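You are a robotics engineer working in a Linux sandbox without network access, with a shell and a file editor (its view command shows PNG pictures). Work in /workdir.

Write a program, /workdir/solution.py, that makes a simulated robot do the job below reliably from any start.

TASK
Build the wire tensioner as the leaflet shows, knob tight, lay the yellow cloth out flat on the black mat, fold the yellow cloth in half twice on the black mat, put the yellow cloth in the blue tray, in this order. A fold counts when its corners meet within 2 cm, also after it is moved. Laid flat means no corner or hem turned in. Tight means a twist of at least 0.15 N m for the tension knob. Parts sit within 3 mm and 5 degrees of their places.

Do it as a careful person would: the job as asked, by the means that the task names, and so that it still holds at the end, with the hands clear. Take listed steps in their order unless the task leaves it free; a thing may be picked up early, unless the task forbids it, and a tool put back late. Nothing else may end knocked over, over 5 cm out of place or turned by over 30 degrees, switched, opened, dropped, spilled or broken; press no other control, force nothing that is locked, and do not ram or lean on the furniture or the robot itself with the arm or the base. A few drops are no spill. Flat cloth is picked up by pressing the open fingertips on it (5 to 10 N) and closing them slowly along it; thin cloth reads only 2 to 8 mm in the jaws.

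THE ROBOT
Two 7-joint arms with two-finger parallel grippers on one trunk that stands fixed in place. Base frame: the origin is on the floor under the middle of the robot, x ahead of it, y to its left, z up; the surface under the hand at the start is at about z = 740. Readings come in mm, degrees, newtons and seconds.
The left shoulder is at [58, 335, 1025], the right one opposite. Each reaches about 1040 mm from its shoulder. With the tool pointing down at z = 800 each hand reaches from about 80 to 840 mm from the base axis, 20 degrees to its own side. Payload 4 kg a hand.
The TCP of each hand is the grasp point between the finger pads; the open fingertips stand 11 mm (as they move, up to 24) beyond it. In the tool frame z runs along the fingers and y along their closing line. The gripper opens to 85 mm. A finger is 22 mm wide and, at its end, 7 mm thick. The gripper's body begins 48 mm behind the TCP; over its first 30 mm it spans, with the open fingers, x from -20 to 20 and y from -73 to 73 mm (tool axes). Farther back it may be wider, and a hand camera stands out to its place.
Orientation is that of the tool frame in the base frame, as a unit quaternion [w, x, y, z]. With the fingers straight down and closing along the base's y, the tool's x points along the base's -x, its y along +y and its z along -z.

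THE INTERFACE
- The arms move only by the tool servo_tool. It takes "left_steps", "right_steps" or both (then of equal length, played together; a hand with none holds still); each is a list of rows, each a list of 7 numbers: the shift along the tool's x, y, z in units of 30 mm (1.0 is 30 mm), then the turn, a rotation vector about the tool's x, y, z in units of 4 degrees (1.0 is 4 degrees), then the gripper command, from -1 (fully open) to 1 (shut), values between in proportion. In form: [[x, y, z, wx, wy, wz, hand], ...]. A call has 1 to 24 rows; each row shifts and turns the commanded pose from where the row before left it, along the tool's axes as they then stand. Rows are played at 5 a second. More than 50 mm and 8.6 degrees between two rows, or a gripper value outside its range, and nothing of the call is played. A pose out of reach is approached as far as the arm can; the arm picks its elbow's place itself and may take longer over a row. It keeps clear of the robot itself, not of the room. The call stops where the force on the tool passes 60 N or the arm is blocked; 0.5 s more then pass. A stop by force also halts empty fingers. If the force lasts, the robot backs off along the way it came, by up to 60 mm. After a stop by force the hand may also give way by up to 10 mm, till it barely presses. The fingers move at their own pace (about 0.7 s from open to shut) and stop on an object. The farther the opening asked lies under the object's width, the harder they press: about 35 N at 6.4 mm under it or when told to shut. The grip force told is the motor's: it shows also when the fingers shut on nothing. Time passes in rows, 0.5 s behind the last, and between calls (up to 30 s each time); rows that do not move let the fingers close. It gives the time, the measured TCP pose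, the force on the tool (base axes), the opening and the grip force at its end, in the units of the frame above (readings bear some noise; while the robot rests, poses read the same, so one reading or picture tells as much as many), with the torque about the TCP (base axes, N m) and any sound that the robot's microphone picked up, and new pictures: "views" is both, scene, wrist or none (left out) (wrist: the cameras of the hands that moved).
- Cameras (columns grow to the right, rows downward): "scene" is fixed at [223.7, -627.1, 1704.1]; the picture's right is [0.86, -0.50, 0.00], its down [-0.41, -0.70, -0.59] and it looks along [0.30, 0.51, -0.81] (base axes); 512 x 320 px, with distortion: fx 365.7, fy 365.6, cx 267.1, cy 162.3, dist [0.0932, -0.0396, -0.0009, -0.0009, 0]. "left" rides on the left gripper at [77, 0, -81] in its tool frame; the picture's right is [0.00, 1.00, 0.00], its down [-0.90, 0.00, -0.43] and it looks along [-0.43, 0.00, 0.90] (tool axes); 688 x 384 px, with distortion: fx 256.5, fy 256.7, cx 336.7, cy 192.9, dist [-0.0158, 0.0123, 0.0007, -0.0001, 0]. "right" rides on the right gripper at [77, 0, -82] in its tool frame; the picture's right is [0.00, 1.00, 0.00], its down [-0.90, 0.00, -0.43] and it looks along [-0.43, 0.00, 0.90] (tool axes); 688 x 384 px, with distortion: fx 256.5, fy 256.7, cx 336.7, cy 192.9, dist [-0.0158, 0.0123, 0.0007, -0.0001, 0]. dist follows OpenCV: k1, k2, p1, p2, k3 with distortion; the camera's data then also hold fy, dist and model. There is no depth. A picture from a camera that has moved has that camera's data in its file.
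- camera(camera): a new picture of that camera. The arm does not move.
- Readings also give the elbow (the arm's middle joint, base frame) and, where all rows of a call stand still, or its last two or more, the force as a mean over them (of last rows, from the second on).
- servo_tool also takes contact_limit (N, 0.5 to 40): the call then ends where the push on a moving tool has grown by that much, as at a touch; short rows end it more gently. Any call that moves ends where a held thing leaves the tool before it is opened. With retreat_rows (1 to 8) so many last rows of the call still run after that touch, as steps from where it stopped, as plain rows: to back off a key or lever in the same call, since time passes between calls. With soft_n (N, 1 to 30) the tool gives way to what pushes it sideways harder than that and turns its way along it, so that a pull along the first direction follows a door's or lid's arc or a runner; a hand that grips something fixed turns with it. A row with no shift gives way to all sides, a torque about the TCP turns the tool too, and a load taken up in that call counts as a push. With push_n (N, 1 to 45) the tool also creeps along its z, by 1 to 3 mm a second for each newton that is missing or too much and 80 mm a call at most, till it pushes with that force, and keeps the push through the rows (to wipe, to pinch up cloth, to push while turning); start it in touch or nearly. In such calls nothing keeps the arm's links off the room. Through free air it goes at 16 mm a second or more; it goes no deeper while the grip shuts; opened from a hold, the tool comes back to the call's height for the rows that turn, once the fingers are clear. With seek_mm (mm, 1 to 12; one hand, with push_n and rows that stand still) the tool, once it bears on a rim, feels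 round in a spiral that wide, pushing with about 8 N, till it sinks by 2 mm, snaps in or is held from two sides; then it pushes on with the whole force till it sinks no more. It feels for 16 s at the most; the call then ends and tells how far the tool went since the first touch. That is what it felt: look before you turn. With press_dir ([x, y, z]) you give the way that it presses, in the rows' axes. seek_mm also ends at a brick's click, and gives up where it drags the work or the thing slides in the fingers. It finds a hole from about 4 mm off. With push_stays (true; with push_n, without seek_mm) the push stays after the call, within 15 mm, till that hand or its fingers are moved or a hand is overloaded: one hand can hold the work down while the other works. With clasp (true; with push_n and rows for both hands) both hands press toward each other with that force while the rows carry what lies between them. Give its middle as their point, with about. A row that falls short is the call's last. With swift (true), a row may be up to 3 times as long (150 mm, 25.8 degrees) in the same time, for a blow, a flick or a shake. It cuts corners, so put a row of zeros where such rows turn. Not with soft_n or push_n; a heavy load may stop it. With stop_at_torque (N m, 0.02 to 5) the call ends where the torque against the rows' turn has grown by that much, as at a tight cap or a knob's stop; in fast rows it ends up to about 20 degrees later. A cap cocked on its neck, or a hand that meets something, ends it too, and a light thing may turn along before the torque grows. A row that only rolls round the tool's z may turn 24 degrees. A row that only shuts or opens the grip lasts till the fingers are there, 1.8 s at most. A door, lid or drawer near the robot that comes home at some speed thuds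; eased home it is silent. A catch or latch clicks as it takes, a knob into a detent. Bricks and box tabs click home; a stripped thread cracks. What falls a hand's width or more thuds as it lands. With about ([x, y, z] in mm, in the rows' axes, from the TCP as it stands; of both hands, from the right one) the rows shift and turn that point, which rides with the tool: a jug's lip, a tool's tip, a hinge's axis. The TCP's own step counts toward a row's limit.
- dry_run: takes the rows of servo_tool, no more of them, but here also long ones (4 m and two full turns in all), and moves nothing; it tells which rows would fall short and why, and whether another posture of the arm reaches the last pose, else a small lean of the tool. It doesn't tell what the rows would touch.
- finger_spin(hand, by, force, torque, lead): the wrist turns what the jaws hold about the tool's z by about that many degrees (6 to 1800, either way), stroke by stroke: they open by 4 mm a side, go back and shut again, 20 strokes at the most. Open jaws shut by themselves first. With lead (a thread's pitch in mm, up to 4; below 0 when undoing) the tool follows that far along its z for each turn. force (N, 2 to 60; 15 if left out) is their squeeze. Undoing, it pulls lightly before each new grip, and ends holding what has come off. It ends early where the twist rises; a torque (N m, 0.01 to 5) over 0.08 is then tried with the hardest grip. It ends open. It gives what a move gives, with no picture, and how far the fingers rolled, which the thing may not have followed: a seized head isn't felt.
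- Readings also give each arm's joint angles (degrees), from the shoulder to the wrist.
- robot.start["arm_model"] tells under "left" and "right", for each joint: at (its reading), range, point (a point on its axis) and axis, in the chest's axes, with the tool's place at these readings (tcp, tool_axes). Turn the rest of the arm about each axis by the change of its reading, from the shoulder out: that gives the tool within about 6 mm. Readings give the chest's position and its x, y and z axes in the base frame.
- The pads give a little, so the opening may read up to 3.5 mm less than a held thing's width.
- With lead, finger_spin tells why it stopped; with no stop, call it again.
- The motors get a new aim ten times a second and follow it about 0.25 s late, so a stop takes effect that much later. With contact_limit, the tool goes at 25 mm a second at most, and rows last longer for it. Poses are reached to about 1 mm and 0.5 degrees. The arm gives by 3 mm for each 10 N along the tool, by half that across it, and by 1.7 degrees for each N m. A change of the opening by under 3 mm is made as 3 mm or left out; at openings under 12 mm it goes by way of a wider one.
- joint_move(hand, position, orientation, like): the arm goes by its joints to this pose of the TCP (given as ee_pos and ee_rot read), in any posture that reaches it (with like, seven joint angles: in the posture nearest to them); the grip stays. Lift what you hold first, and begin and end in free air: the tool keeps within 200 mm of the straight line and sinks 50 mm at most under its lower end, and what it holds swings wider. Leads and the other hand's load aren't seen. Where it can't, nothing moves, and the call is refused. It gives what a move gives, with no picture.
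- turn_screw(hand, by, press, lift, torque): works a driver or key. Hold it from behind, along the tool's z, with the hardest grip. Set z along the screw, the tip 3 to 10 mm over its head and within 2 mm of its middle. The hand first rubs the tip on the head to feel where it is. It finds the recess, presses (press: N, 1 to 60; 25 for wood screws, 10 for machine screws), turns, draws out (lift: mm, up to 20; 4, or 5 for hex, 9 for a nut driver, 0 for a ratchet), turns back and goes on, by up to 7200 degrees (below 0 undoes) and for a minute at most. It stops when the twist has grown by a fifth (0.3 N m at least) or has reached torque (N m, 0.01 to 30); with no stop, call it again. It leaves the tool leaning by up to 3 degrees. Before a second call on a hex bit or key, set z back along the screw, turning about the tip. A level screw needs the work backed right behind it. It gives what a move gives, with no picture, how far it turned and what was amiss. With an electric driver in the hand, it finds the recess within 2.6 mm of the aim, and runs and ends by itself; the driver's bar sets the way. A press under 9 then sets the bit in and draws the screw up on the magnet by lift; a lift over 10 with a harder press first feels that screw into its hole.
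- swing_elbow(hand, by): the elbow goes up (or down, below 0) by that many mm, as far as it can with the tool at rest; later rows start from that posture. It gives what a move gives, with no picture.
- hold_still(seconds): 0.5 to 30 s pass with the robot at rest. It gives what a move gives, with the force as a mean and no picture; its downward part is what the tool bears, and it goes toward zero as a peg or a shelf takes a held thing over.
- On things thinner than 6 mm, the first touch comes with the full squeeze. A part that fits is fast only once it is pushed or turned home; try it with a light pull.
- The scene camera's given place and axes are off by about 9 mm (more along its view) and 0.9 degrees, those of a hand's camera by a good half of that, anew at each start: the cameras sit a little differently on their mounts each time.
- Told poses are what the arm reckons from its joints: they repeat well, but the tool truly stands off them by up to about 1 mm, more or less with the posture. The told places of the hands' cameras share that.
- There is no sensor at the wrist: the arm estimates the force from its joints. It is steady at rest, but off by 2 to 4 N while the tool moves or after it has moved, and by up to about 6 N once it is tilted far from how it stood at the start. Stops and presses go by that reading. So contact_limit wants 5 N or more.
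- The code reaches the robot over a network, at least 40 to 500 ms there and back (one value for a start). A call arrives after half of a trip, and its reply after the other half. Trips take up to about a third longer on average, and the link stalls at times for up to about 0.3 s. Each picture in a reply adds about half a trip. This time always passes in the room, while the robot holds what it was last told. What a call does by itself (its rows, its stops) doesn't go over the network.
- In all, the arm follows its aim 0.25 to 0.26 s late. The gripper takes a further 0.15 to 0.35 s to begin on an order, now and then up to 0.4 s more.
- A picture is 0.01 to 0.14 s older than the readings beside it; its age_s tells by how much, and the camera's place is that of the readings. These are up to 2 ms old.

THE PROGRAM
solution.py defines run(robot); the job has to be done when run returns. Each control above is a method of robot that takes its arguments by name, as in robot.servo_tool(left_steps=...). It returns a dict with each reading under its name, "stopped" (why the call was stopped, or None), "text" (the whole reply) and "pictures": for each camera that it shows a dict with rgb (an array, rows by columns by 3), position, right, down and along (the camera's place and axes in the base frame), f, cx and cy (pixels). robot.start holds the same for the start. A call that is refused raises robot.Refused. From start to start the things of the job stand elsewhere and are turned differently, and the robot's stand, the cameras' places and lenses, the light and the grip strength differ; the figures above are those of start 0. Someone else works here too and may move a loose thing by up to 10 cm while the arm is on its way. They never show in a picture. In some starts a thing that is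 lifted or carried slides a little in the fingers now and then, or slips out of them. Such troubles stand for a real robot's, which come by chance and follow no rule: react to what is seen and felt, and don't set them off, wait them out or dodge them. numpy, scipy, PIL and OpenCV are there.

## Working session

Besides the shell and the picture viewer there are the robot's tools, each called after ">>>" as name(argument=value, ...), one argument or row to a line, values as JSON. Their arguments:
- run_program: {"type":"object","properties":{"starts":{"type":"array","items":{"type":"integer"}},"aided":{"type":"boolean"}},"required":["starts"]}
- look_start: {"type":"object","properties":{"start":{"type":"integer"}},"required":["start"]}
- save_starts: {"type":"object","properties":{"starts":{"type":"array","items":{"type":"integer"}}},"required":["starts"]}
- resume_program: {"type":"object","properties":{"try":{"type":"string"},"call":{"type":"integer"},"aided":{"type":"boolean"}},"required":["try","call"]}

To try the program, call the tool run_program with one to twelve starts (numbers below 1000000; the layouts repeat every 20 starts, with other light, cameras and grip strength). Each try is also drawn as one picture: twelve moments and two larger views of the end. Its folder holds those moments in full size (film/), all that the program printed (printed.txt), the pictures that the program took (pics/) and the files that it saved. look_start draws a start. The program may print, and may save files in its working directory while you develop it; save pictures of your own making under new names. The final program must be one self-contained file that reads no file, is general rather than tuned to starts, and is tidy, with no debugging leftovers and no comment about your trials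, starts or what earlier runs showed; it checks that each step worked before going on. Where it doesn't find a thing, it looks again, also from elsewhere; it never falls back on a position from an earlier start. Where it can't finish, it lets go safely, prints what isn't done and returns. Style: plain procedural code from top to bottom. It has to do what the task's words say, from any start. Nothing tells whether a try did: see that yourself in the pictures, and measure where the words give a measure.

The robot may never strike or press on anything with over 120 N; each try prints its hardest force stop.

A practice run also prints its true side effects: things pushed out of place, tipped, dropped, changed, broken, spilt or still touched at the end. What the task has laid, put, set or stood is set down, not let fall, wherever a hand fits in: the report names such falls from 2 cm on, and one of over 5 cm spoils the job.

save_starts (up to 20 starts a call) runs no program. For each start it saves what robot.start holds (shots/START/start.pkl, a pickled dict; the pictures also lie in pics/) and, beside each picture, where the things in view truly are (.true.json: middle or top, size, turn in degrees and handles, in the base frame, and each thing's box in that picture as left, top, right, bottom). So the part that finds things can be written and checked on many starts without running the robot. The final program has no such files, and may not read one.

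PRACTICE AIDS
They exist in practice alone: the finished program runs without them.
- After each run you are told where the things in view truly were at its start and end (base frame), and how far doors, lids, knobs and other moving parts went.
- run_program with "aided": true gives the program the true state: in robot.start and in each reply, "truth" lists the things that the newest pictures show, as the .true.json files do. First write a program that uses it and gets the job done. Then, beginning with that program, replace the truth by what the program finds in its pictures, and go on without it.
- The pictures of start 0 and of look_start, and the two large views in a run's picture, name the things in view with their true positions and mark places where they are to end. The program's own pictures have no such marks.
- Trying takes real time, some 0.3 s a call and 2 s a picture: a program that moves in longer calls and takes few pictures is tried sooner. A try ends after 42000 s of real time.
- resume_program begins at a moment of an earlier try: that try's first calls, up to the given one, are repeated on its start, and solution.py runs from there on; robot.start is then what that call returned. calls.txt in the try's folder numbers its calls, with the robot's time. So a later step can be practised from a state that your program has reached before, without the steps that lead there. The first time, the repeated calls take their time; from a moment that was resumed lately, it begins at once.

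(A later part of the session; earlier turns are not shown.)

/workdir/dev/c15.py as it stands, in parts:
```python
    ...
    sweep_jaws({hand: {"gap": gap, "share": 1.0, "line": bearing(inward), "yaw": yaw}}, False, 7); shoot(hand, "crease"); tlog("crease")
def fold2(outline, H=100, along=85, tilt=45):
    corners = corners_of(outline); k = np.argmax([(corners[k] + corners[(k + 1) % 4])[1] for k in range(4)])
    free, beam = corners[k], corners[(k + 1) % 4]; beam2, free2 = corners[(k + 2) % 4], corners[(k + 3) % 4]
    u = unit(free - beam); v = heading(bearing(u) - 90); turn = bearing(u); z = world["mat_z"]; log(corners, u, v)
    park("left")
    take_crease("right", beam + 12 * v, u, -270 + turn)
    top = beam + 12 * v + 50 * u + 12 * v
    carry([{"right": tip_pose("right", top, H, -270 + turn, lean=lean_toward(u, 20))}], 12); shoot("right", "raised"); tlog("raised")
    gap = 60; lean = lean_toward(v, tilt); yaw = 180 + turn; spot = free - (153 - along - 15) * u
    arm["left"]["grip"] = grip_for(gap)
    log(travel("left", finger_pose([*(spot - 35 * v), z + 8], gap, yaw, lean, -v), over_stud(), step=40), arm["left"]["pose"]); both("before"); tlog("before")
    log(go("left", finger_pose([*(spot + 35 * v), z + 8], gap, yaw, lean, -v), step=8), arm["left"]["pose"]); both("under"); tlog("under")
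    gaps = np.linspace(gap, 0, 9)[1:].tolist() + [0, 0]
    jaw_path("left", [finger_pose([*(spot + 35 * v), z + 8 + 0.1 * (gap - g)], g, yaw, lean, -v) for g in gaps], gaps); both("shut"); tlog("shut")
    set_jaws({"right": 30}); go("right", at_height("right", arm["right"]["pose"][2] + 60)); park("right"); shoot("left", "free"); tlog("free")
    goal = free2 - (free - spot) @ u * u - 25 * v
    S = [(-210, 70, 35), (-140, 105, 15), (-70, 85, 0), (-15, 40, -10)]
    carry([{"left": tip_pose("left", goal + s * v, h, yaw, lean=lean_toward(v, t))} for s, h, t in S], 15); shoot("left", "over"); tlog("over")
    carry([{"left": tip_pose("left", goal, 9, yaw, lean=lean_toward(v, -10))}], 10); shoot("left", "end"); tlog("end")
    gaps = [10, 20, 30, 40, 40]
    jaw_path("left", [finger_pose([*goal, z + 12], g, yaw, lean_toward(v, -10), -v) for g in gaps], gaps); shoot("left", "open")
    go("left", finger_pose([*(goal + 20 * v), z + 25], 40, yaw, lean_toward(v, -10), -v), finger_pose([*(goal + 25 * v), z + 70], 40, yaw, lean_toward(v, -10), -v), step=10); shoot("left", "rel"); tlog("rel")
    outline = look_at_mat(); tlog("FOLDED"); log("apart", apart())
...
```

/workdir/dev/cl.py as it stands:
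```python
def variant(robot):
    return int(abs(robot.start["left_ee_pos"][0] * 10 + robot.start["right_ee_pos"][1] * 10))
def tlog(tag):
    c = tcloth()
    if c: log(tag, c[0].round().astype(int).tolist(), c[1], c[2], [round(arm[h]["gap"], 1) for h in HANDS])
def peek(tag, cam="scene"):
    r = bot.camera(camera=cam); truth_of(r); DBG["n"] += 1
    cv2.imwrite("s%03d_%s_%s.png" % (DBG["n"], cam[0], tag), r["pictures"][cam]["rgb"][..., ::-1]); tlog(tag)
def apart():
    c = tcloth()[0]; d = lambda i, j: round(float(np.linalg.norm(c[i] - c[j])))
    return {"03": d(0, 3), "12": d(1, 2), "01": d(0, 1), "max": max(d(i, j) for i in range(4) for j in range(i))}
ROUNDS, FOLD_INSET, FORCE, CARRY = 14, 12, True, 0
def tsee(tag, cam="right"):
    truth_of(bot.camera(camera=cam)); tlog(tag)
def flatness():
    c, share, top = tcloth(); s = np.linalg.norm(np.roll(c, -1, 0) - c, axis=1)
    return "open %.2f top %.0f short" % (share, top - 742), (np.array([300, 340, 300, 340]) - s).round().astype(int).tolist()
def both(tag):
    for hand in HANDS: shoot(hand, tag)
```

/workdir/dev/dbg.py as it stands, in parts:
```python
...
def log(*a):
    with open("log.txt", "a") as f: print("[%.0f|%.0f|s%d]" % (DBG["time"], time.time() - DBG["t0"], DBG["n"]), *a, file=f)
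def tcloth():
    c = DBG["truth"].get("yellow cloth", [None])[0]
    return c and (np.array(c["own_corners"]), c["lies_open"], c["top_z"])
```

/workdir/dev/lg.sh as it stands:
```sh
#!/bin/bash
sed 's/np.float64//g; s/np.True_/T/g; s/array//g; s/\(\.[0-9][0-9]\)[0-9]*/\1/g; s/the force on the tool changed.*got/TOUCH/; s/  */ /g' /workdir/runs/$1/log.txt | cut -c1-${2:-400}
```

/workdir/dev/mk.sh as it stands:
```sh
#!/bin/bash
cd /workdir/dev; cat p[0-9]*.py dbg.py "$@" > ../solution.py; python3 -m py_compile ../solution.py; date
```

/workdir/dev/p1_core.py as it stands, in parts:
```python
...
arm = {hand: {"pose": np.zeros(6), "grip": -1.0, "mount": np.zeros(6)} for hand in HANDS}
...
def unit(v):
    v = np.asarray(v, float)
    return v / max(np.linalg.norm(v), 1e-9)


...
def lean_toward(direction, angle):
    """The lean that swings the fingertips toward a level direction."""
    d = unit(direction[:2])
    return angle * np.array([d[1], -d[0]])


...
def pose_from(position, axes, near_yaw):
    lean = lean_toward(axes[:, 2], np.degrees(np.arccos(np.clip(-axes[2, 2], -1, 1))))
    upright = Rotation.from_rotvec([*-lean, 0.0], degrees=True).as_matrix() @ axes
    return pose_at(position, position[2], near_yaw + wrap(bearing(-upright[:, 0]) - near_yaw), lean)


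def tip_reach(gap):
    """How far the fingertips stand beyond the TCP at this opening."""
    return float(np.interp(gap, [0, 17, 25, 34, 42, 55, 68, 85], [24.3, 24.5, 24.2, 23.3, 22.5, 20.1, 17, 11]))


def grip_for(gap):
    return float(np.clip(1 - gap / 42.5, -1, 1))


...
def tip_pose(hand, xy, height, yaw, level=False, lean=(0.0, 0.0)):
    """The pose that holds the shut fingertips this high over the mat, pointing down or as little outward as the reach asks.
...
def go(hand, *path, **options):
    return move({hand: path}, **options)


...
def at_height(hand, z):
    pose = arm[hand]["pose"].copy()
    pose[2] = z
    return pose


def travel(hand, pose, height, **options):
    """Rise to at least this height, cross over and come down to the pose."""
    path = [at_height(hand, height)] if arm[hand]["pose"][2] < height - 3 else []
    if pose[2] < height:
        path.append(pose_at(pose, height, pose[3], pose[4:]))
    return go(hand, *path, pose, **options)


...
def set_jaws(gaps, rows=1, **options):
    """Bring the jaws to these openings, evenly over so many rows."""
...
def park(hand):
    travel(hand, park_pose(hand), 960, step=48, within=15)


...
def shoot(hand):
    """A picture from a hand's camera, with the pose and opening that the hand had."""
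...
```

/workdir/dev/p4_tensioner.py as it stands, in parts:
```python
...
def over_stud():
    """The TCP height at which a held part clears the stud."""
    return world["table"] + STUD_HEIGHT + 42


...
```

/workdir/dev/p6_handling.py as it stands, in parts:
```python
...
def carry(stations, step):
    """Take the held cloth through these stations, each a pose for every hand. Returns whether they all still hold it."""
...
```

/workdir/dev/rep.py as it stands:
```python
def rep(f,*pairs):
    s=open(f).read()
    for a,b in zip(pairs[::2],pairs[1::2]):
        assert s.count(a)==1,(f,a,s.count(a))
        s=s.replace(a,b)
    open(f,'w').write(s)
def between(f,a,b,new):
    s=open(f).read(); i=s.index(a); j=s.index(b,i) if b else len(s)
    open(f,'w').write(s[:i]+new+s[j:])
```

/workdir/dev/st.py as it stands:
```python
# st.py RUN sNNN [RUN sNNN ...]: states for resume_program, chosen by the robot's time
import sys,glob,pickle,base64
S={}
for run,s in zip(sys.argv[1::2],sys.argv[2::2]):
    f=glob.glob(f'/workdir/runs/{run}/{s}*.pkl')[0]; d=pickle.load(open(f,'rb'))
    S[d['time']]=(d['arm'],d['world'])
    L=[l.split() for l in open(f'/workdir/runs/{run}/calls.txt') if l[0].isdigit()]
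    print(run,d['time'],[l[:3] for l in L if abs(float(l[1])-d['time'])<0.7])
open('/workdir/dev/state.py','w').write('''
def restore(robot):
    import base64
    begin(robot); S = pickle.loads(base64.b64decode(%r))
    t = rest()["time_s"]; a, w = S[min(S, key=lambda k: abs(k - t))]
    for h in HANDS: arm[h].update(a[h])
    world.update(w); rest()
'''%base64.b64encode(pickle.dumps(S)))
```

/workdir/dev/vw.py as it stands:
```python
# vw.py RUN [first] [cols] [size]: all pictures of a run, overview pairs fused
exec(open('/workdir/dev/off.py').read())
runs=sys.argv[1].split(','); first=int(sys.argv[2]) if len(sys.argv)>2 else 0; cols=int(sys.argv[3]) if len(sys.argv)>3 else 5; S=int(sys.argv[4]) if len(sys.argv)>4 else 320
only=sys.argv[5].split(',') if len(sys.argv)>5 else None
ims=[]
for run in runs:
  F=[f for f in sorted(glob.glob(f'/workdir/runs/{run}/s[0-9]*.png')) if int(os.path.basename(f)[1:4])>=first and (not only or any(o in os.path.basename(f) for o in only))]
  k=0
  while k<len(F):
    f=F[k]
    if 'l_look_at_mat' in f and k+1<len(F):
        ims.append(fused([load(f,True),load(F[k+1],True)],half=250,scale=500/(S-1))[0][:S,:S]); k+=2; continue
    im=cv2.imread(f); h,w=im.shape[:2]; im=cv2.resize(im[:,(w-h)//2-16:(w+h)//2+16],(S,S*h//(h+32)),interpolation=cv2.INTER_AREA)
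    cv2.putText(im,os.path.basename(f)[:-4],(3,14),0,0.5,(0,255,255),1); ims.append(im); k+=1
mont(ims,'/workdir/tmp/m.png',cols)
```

```bash
cd /workdir/dev; for r in 037; do ./lg.sh ${r}_start9 | sed 's/^\[[^]]*\]//'; done; python3 vw.py 037_start9 3 6 300
```

```text
 pinched [('left', 2.9, ([481., 149., 768., 268., -0., -0.])), ('right', 2.9, ([ 474., -126., 768., -272., 0., -0.]))]
 hang [[673, 110, 756], [676, -185, 754], [673, -194, 753], [656, 103, 761]] 0.1 924.0 [2.9, 2.9]
 end [[552, 110, 744], [552, -188, 746], [552, -195, 743], [543, 106, 743]] 0.51 764.0 [2.9, 2.9]
 rel [[553, 109, 744], [553, -188, 746], [552, -195, 743], [544, 106, 743]] 0.53 758.0 [25.9, 26.4]
 FOLDED [[553, 109, 744], [553, -188, 746], [552, -195, 743], [544, 106, 743]] 0.53 758.0 [85.2, 84.8]
 apart {'03': 10, '12': 8, '01': 297, 'max': 304}
 [[ 552.3 108.9]
 [ 383.9 99.3]
 [ 385.7 -199. ]
 [ 552.3 -195. ]] [1. 0.1] [ 0.1 -1. ]
 crease [[549, 112, 744], [552, -186, 746], [551, -192, 743], [541, 108, 743]] 0.51 761.0 [85.2, 2.9]
 raised [[534, 120, 743], [545, -177, 745], [544, -184, 743], [520, 115, 743]] 0.44 856.0 [85.2, 2.9]
 True [497.9 132.5 785.4 183.1 -45.1 -2.4]
 before [[535, 120, 743], [545, -177, 745], [544, -184, 743], [521, 115, 743]] 0.44 855.0 [60.4, 2.9]
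 True [501.9 63.4 785.4 183.6 -45. -2.7]
 under [[526, 94, 743], [545, -177, 746], [544, -184, 743], [518, 85, 743]] 0.42 855.0 [60.4, 2.9]
 shut [[514, 87, 743], [545, -156, 746], [544, -162, 743], [514, 83, 743]] 0.39 854.0 [6.0, 2.9]
 free [[511, 77, 743], [545, -155, 746], [544, -162, 743], [508, 79, 743]] 0.46 787.0 [2.4, 29.5]
 over [[519, -141, 773], [546, -150, 746], [544, -162, 743], [515, -142, 777]] 0.24 832.0 [2.4, 29.5]
 end [[517, -159, 749], [546, -151, 746], [544, -162, 743], [510, -153, 757]] 0.25 800.0 [2.4, 29.5]
 rel [[537, -191, 762], [547, -160, 746], [545, -172, 743], [515, -191, 757]] 0.27 790.0 [40.4, 29.5]
 FOLDED [[537, -191, 762], [547, -160, 746], [545, -172, 743], [515, -191, 757]] 0.27 790.0 [85.2, 85.2]
 apart {'03': 23, '12': 13, '01': 36, 'max': 46}
```

View /workdir/tmp/m.png

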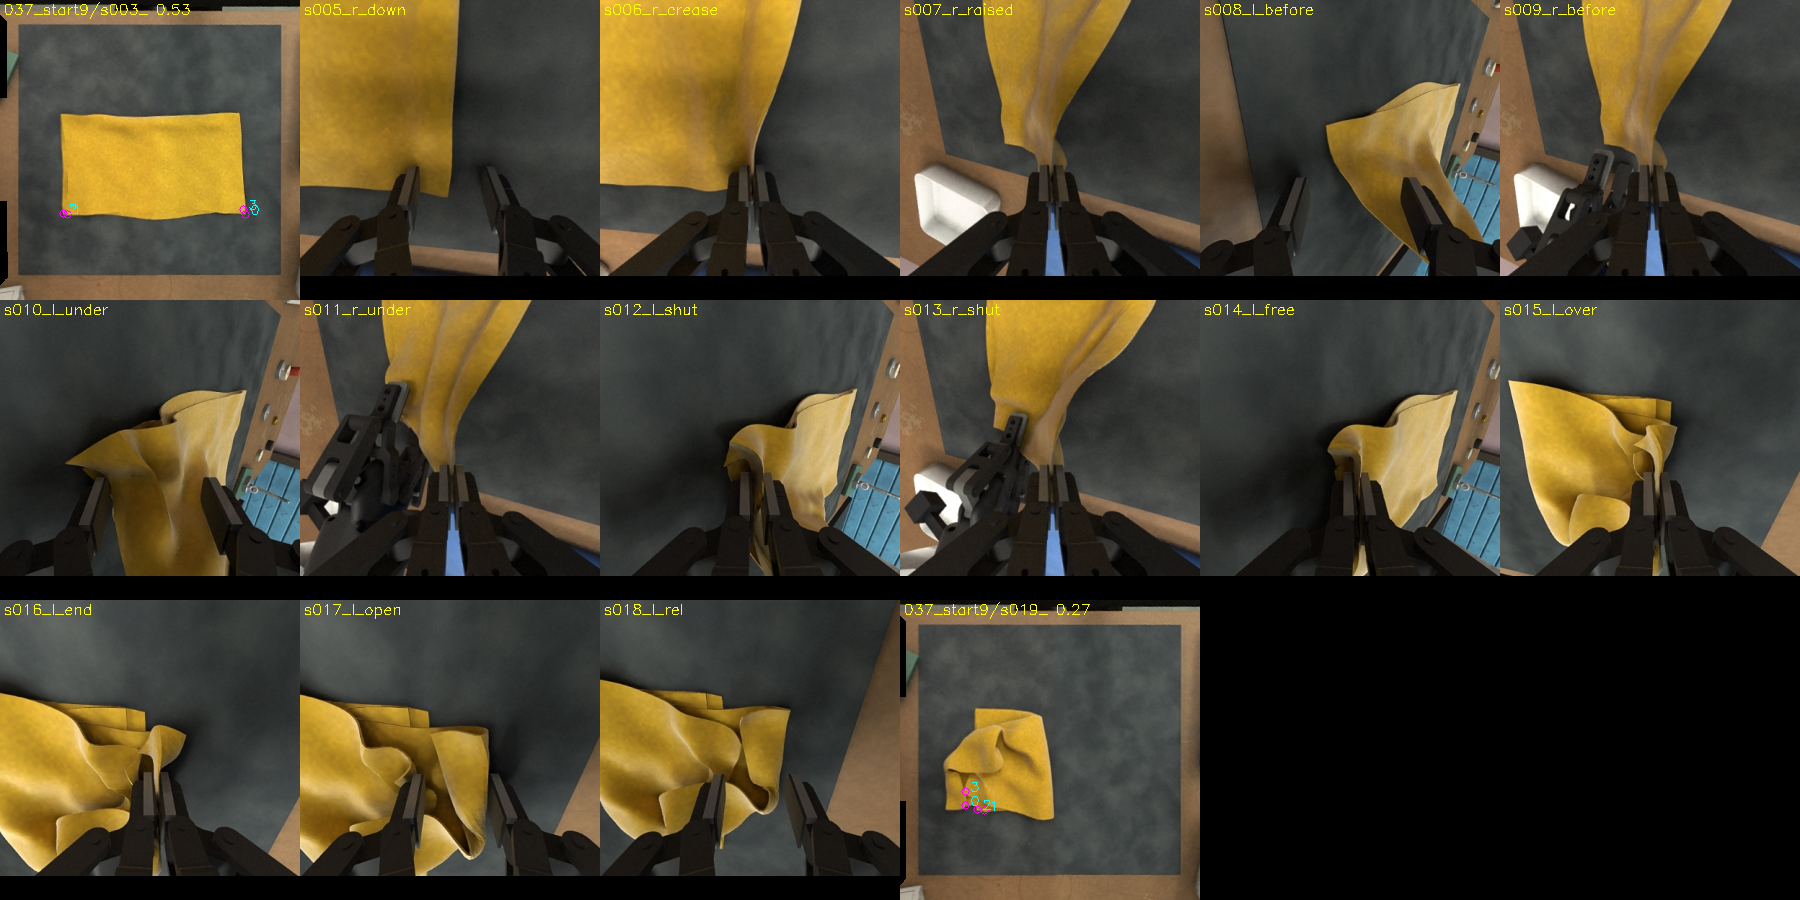

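```bash
cd /workdir/dev; python3 - <<'E'
from rep import *
between('c15.py','    top = beam + 12','    goal = free2','''    top = beam + 12 * v + 55 * u + 10 * v
    carry([{"right": tip_pose("right", top, H, -270 + turn, lean=lean_toward(u, 25) + lean_toward(v, -20))}], 12); shoot("right", "raised"); tlog("raised")
    c = tcloth()[0]; C = c[np.argsort(-c[:, 1])[:2]].mean(0); T = np.array([*(top - 12 * v), z + H]); d = unit(T - C); log("hem", C, T, np.linalg.norm(T - C))
    G = C + along * d; f = np.array([*(v * np.sin(np.radians(tilt))), -np.cos(np.radians(tilt))]); n = unit(np.cross(f, d)); axes = np.column_stack([np.cross(n, f), n, f])
    gap = 50; yaw = turn
    def at(depth): return pose_from(G + (depth - tip_reach(0)) * f, axes, 45)
    arm["left"]["grip"] = grip_for(gap)
    log(travel("left", at(-30), over_stud(), step=40), arm["left"]["pose"], at(-30), arm["left"]["joints"]); both("before"); tlog("before")
    log(go("left", at(26), step=8), arm["left"]["pose"]); both("under"); tlog("under")
    set_jaws({"left": 0}, 6); both("shut"); tlog("shut")
    set_jaws({"right": 30}); go("right", at_height("right", arm["right"]["pose"][2] + 60)); park("right"); shoot("left", "free"); tlog("free")
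    c = tcloth()[0]; free2 = c[np.argsort(c[:, 1])[:2]].mean(0)[:2]; spot = free - along * u
''')
rep('c15.py','along=85, tilt=45','along=75, tilt=65','H=100','H=110','S = [(-210, 70, 35)','S = [(-220, 65, 45)')
E
python3 st.py 037_start9 s004;./mk.sh cl.py state.py c15.py
```

```text
037_start9 301.7 [['137', '301.7', 's'], ['138', '301.8', 's'], ['139', '301.9', 's']]
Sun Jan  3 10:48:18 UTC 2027
```

```bash
cd /workdir/dev && ls && cat mk.sh && cat c15.py && wc -l p*.py
```

```text
c1.py
c10.py
c11.py
c12.py
c13.py
c14.py
c15.py
c2.py
c3.py
c4.py
c5.py
c6.py
c7.py
c8.py
c9.py
cl.py
dbg.py
e1.py
e2.py
e3.py
e4.py
e5.py
e6.py
e7.py
e8.py
e9.py
full.py
last.sh
lg.sh
lib0.py
mk.sh
mont.py
off.py
old
p1_core.py
p2_survey.py
p3_parts.py
p4_tensioner.py
p5_cloth.py
p6_handling.py
p7_fold.py
rep.py
st.py
state.py
t_cloth.py
t_parts.py
vw.py
zc.py
#!/bin/bash
cd /workdir/dev; cat p[0-9]*.py dbg.py "$@" > ../solution.py; python3 -m py_compile ../solution.py; date
def fold1(outline, tilt, x_end):
    pinches, present = crease_pinches(outline, 340, 0); way = heading(180); end = np.array([x_end, world["mat"]["middle"][1] + 5])
    for hand in HANDS: pinches[hand].update(yaw=270 * SIDE[hand] + present)
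    pinch_up(pinches)
    _, half, _, yaws = held_pair(); L = 153
    lift_pair(end - (L + 110) * way, 0, L + 18); tsee("hang", "scene")
    S = [(-L - 30, L - 12, tilt / 2), (-65, 45, tilt), (-30, 16, tilt), (0, 5, tilt)]
    carry([pair_poses(end + s * way, half - 1, 0, h, yaws, h < 50, lean_toward(way, -t)) for s, h, t in S], 22); tsee("end")
    slide_off(way); tsee("rel")
    outline = look_at_mat(); tlog("FOLDED"); log("apart", apart())
    return outline
def finger_pose(tip, gap, yaw, lean, toward):
    """The pose with the inner edge of the fingertip that lies toward this side at this place."""
    pose = pose_at(tip, tip[2], yaw, lean); axes = axes_of(pose)
    pose[:3] -= tip_reach(gap) * axes[:, 2] + gap / 2 * axes[:, 1] * np.sign(axes[:2, 1] @ toward)
    return pose
def jaw_path(hand, poses, gaps, **options):
    track = [arm[hand]["pose"], *poses]
    arm[hand]["grip"] = grip_for(gaps[-1])
    return note(bot.servo_tool(**{hand + "_steps": [row_between(a, b, grip_for(g)) for a, b, g in zip(track, track[1:], gaps)]}, **options))["stopped"]
def take_crease(hand, at, inward, yaw, depth=22, gap=44):
    """Set one fingertip on the cloth and sweep its folded edge up against it with the other."""
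    z = world["mat_z"]; lean = lean_toward(inward, 4); spot = at + depth * inward
    arm[hand]["grip"] = grip_for(gap)
    travel(hand, finger_pose([*spot, z + 40], gap, yaw, lean, inward), over_stud(), step=48)
    lower(hand, finger_pose([*spot, z + 2], gap, yaw, lean, inward), 5, 8); shoot(hand, "down")
    sweep_jaws({hand: {"gap": gap, "share": 1.0, "line": bearing(inward), "yaw": yaw}}, False, 7); shoot(hand, "crease"); tlog("crease")
def fold2(outline, H=110, along=75, tilt=65):
    corners = corners_of(outline); k = np.argmax([(corners[k] + corners[(k + 1) % 4])[1] for k in range(4)])
    free, beam = corners[k], corners[(k + 1) % 4]; beam2, free2 = corners[(k + 2) % 4], corners[(k + 3) % 4]
    u = unit(free - beam); v = heading(bearing(u) - 90); turn = bearing(u); z = world["mat_z"]; log(corners, u, v)
    park("left")
    take_crease("right", beam + 12 * v, u, -270 + turn)
    top = beam + 12 * v + 55 * u + 10 * v
    carry([{"right": tip_pose("right", top, H, -270 + turn, lean=lean_toward(u, 25) + lean_toward(v, -20))}], 12); shoot("right", "raised"); tlog("raised")
    c = tcloth()[0]; C = c[np.argsort(-c[:, 1])[:2]].mean(0); T = np.array([*(top - 12 * v), z + H]); d = unit(T - C); log("hem", C, T, np.linalg.norm(T - C))
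    G = C + along * d; f = np.array([*(v * np.sin(np.radians(tilt))), -np.cos(np.radians(tilt))]); n = unit(np.cross(f, d)); axes = np.column_stack([np.cross(n, f), n, f])
    gap = 50; yaw = turn
    def at(depth): return pose_from(G + (depth - tip_reach(0)) * f, axes, 45)
    arm["left"]["grip"] = grip_for(gap)
    log(travel("left", at(-30), over_stud(), step=40), arm["left"]["pose"], at(-30), arm["left"]["joints"]); both("before"); tlog("before")
    log(go("left", at(26), step=8), arm["left"]["pose"]); both("under"); tlog("under")
    set_jaws({"left": 0}, 6); both("shut"); tlog("shut")
    set_jaws({"right": 30}); go("right", at_height("right", arm["right"]["pose"][2] + 60)); park("right"); shoot("left", "free"); tlog("free")
    c = tcloth()[0]; free2 = c[np.argsort(c[:, 1])[:2]].mean(0)[:2]; spot = free - along * u
    goal = free2 - (free - spot) @ u * u - 25 * v
    S = [(-220, 65, 45), (-140, 105, 15), (-70, 85, 0), (-15, 40, -10)]
    carry([{"left": tip_pose("left", goal + s * v, h, yaw, lean=lean_toward(v, t))} for s, h, t in S], 15); shoot("left", "over"); tlog("over")
    carry([{"left": tip_pose("left", goal, 9, yaw, lean=lean_toward(v, -10))}], 10); shoot("left", "end"); tlog("end")
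    gaps = [10, 20, 30, 40, 40]
    jaw_path("left", [finger_pose([*goal, z + 12], g, yaw, lean_toward(v, -10), -v) for g in gaps], gaps); shoot("left", "open")
    go("left", finger_pose([*(goal + 20 * v), z + 25], 40, yaw, lean_toward(v, -10), -v), finger_pose([*(goal + 25 * v), z + 70], 40, yaw, lean_toward(v, -10), -v), step=10); shoot("left", "rel"); tlog("rel")
    outline = look_at_mat(); tlog("FOLDED"); log("apart", apart())
def run(robot):
    restore(robot)
    outline = look_at_mat()
    if area_of(outline) > 80000: outline = fold1(outline, 25, 400)
    fold2(outline)
  364 p1_core.py
  156 p2_survey.py
  147 p3_parts.py
  363 p4_tensioner.py
  108 p5_cloth.py
  327 p6_handling.py
  141 p7_fold.py
 1606 total
```

>>> resume_program(
  try="037_start9",
  call=139,
  aided=true,
)

```text
start 9: the program ran to its end; ended at 359 s after 40 calls; force stops 0; side effects: none; picture: runs/038_start9/film.png
truly, at the start (base frame, mm): tensioner foot middle [307.0, -328.0, 793.0], turned -114.0 degrees; pressure disc middle [574.0, -379.0, 744.0], turned -83.0 degrees; felt pad middle [567.0, -441.0, 745.0], turned 128.0 degrees; felt pad middle [344.0, -442.0, 745.0], turned 28.0 degrees; pressure disc middle [482.0, -363.0, 744.0], turned -120.0 degrees; buffer sleeve middle [570.0, -521.0, 751.0], turned -25.0 degrees; thrust collar middle [432.0, -520.0, 744.0], turned 115.0 degrees; tension knob middle [344.0, -547.0, 748.0], turned 75.0 degrees; yellow cloth middle [635.0, 286.0, 760.0], its own corners [[691.0, 345.0, 781.0], [583.0, 381.0, 745.0], [553.0, 231.0, 776.0], [666.0, 198.0, 745.0]], 24% lying open; black mat top [445.0, -50.0, 742.0], turned -90.0 degrees; tray top [368.0, 315.0, 744.0], turned -93.0 degrees; blue tray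 middle [368.0, 315.0, 752.0], turned -93.0 degrees; white tub middle [634.0, 287.0, 760.0], turned -102.0 degrees
truly, at the end (base frame, mm): tensioner foot middle [307.0, -328.0, 793.0], turned -114.0 degrees; pressure disc middle [574.0, -379.0, 744.0], turned -83.0 degrees; felt pad middle [567.0, -441.0, 745.0], turned 128.0 degrees; felt pad middle [344.0, -442.0, 745.0], turned 28.0 degrees; pressure disc middle [482.0, -363.0, 744.0], turned -120.0 degrees; buffer sleeve middle [570.0, -521.0, 751.0], turned -25.0 degrees; thrust collar middle [432.0, -520.0, 744.0], turned 115.0 degrees; tension knob middle [344.0, -547.0, 748.0], turned 75.0 degrees; yellow cloth middle [459.0, -102.0, 748.0], its own corners [[538.0, -188.0, 748.0], [546.0, -151.0, 745.0], [545.0, -156.0, 743.0], [540.0, -173.0, 753.0]], 29% lying open; black mat top [445.0, -50.0, 742.0], turned -90.0 degrees; tray top [368.0, 315.0, 744.0], turned -93.0 degrees; blue tray middle [368.0, 315.0, 752.0], turned -93.0 degrees; white tub middle [634.0, 287.0, 760.0], turned -102.0 degrees
```

```bash
cd /workdir/dev && ./lg.sh 038_start9; python3 vw.py 038_start9 3 6 300; cat cl.py; cat dbg.py
```

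```text
[305|80|s2] [[ 552.1 109.2]
 [ 384. 99.5]
 [ 385. -198.8]
 [ 551.6 -196. ]] [1. 0.1] [ 0.1 -1. ]
[320|98|s4] crease [[557, 109, 744], [550, -187, 746], [549, -193, 743], [548, 106, 743]] 0.51 758.0 [85.2, 2.4]
[323|107|s5] raised [[536, 137, 747], [547, -162, 746], [546, -168, 743], [527, 131, 743]] 0.43 863.0 [85.2, 2.4]
[323|107|s5] hem [531.5 134. 745. ] [439.4 92.7 851.8] 146.93
[327|117|s5] True [481.9 162.6 822. 53.1 -65. -3.7] [481.7 162. 822.5 53.2 -64.9 -3.7] [-47.3 71.4 -49.4 109.4 -29.5 33.8 172.2]
[327|119|s7] before [[536, 137, 747], [547, -162, 746], [546, -168, 743], [527, 131, 743]] 0.43 863.0 [50.4, 2.4]
[330|128|s7] True [483.4 112.7 798.8 53.1 -64.8 -3.6]
[330|130|s9] under [[535, 137, 746], [547, -162, 746], [546, -168, 743], [527, 131, 743]] 0.43 863.0 [50.4, 2.4]
[333|140|s11] shut [[535, 138, 746], [546, -161, 746], [546, -168, 743], [529, 131, 746]] 0.43 863.0 [2.4, 2.4]
[342|173|s12] free [[534, 138, 745], [544, -161, 745], [543, -167, 743], [529, 131, 744]] 0.47 825.0 [2.4, 30.4]
[349|196|s13] over [[543, -139, 800], [545, -150, 746], [545, -156, 743], [542, -134, 799]] 0.27 813.0 [2.4, 30.4]
[350|202|s14] end [[537, -174, 775], [546, -151, 745], [545, -157, 743], [539, -161, 774]] 0.26 786.0 [2.9, 30.4]
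[354|211|s16] rel [[538, -188, 748], [546, -151, 745], [545, -156, 743], [540, -173, 753]] 0.29 766.0 [39.6, 30.4]
[359|214|s18] FOLDED [[538, -188, 748], [546, -151, 745], [545, -156, 743], [540, -173, 753]] 0.29 766.0 [84.8, 84.8]
[359|214|s18] apart {'03': 16, '12': 5, '01': 38, 'max': 38}
def variant(robot):
    return int(abs(robot.start["left_ee_pos"][0] * 10 + robot.start["right_ee_pos"][1] * 10))
def tlog(tag):
    c = tcloth()
    if c: log(tag, c[0].round().astype(int).tolist(), c[1], c[2], [round(arm[h]["gap"], 1) for h in HANDS])
def peek(tag, cam="scene"):
    r = bot.camera(camera=cam); truth_of(r); DBG["n"] += 1
    cv2.imwrite("s%03d_%s_%s.png" % (DBG["n"], cam[0], tag), r["pictures"][cam]["rgb"][..., ::-1]); tlog(tag)
def apart():
    c = tcloth()[0]; d = lambda i, j: round(float(np.linalg.norm(c[i] - c[j])))
    return {"03": d(0, 3), "12": d(1, 2), "01": d(0, 1), "max": max(d(i, j) for i in range(4) for j in range(i))}
ROUNDS, FOLD_INSET, FORCE, CARRY = 14, 12, True, 0
def tsee(tag, cam="right"):
    truth_of(bot.camera(camera=cam)); tlog(tag)
def flatness():
    c, share, top = tcloth(); s = np.linalg.norm(np.roll(c, -1, 0) - c, axis=1)
    return "open %.2f top %.0f short" % (share, top - 742), (np.array([300, 340, 300, 340]) - s).round().astype(int).tolist()
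def both(tag):
    for hand in HANDS: shoot(hand, tag)


# ---------------------------------------------------------------- dev only
import pickle, time
np.set_printoptions(precision=1, suppress=True, linewidth=200)
DBG = {"n": 0, "truth": {}, "t0": time.time(), "time": 0}
_note = note
def note(reply):
    DBG["time"] = reply.get("time_s", DBG["time"]); DBG["reply"] = reply
    odd = [k + ":" + str(v) for k, v in reply.items() if "sound" in k or "hear" in k]
    if reply.get("stopped") and "torque grew" not in reply["stopped"] and "force on the tool changed" not in reply["stopped"]: odd.append(reply["stopped"])
    if odd: log("!!", *odd)
    return _note(reply)
def truth_of(reply):
    t = reply.get("truth") or []
    if isinstance(t, dict): t = t["things"]
    T = {}
    for x in t: T.setdefault(x["name"], []).append(x)
    DBG["truth"].update(T)
    return T
_shoot = shoot
class _Tap:
    def __init__(s, r): s.r = r; s.Refused = r.Refused; s.start = r.start
    def __getattr__(s, k): return getattr(s.r, k)
    def camera(s, camera):
        DBG["cam"] = s.r.camera(camera=camera); return DBG["cam"]
def begin(robot):
    global bot
    bot = _Tap(robot); note(robot.start)
    if "left" in robot.start.get("pictures", {}) and "right" in robot.start["pictures"]: note_cameras(robot.start)
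def shoot(hand, tag=""):
    picture = _shoot(hand); reply = DBG["cam"]
    import inspect
    DBG["n"] += 1
    name = "s%03d_%s_%s" % (DBG["n"], hand[0], tag or inspect.stack()[1].function)
    T = truth_of(reply)
    meta = {k: v for k, v in picture.items() if k != "rgb"}
    pickle.dump({"pic": meta, "truth": T, "arm": arm, "world": world, "time": DBG["time"]}, open(name + ".pkl", "wb"))
    cv2.imwrite(name + ".png", picture["rgb"][..., ::-1])
    return picture
def log(*a):
    with open("log.txt", "a") as f: print("[%.0f|%.0f|s%d]" % (DBG["time"], time.time() - DBG["t0"], DBG["n"]), *a, file=f)
def tcloth():
    c = DBG["truth"].get("yellow cloth", [None])[0]
    return c and (np.array(c["own_corners"]), c["lies_open"], c["top_z"])
```

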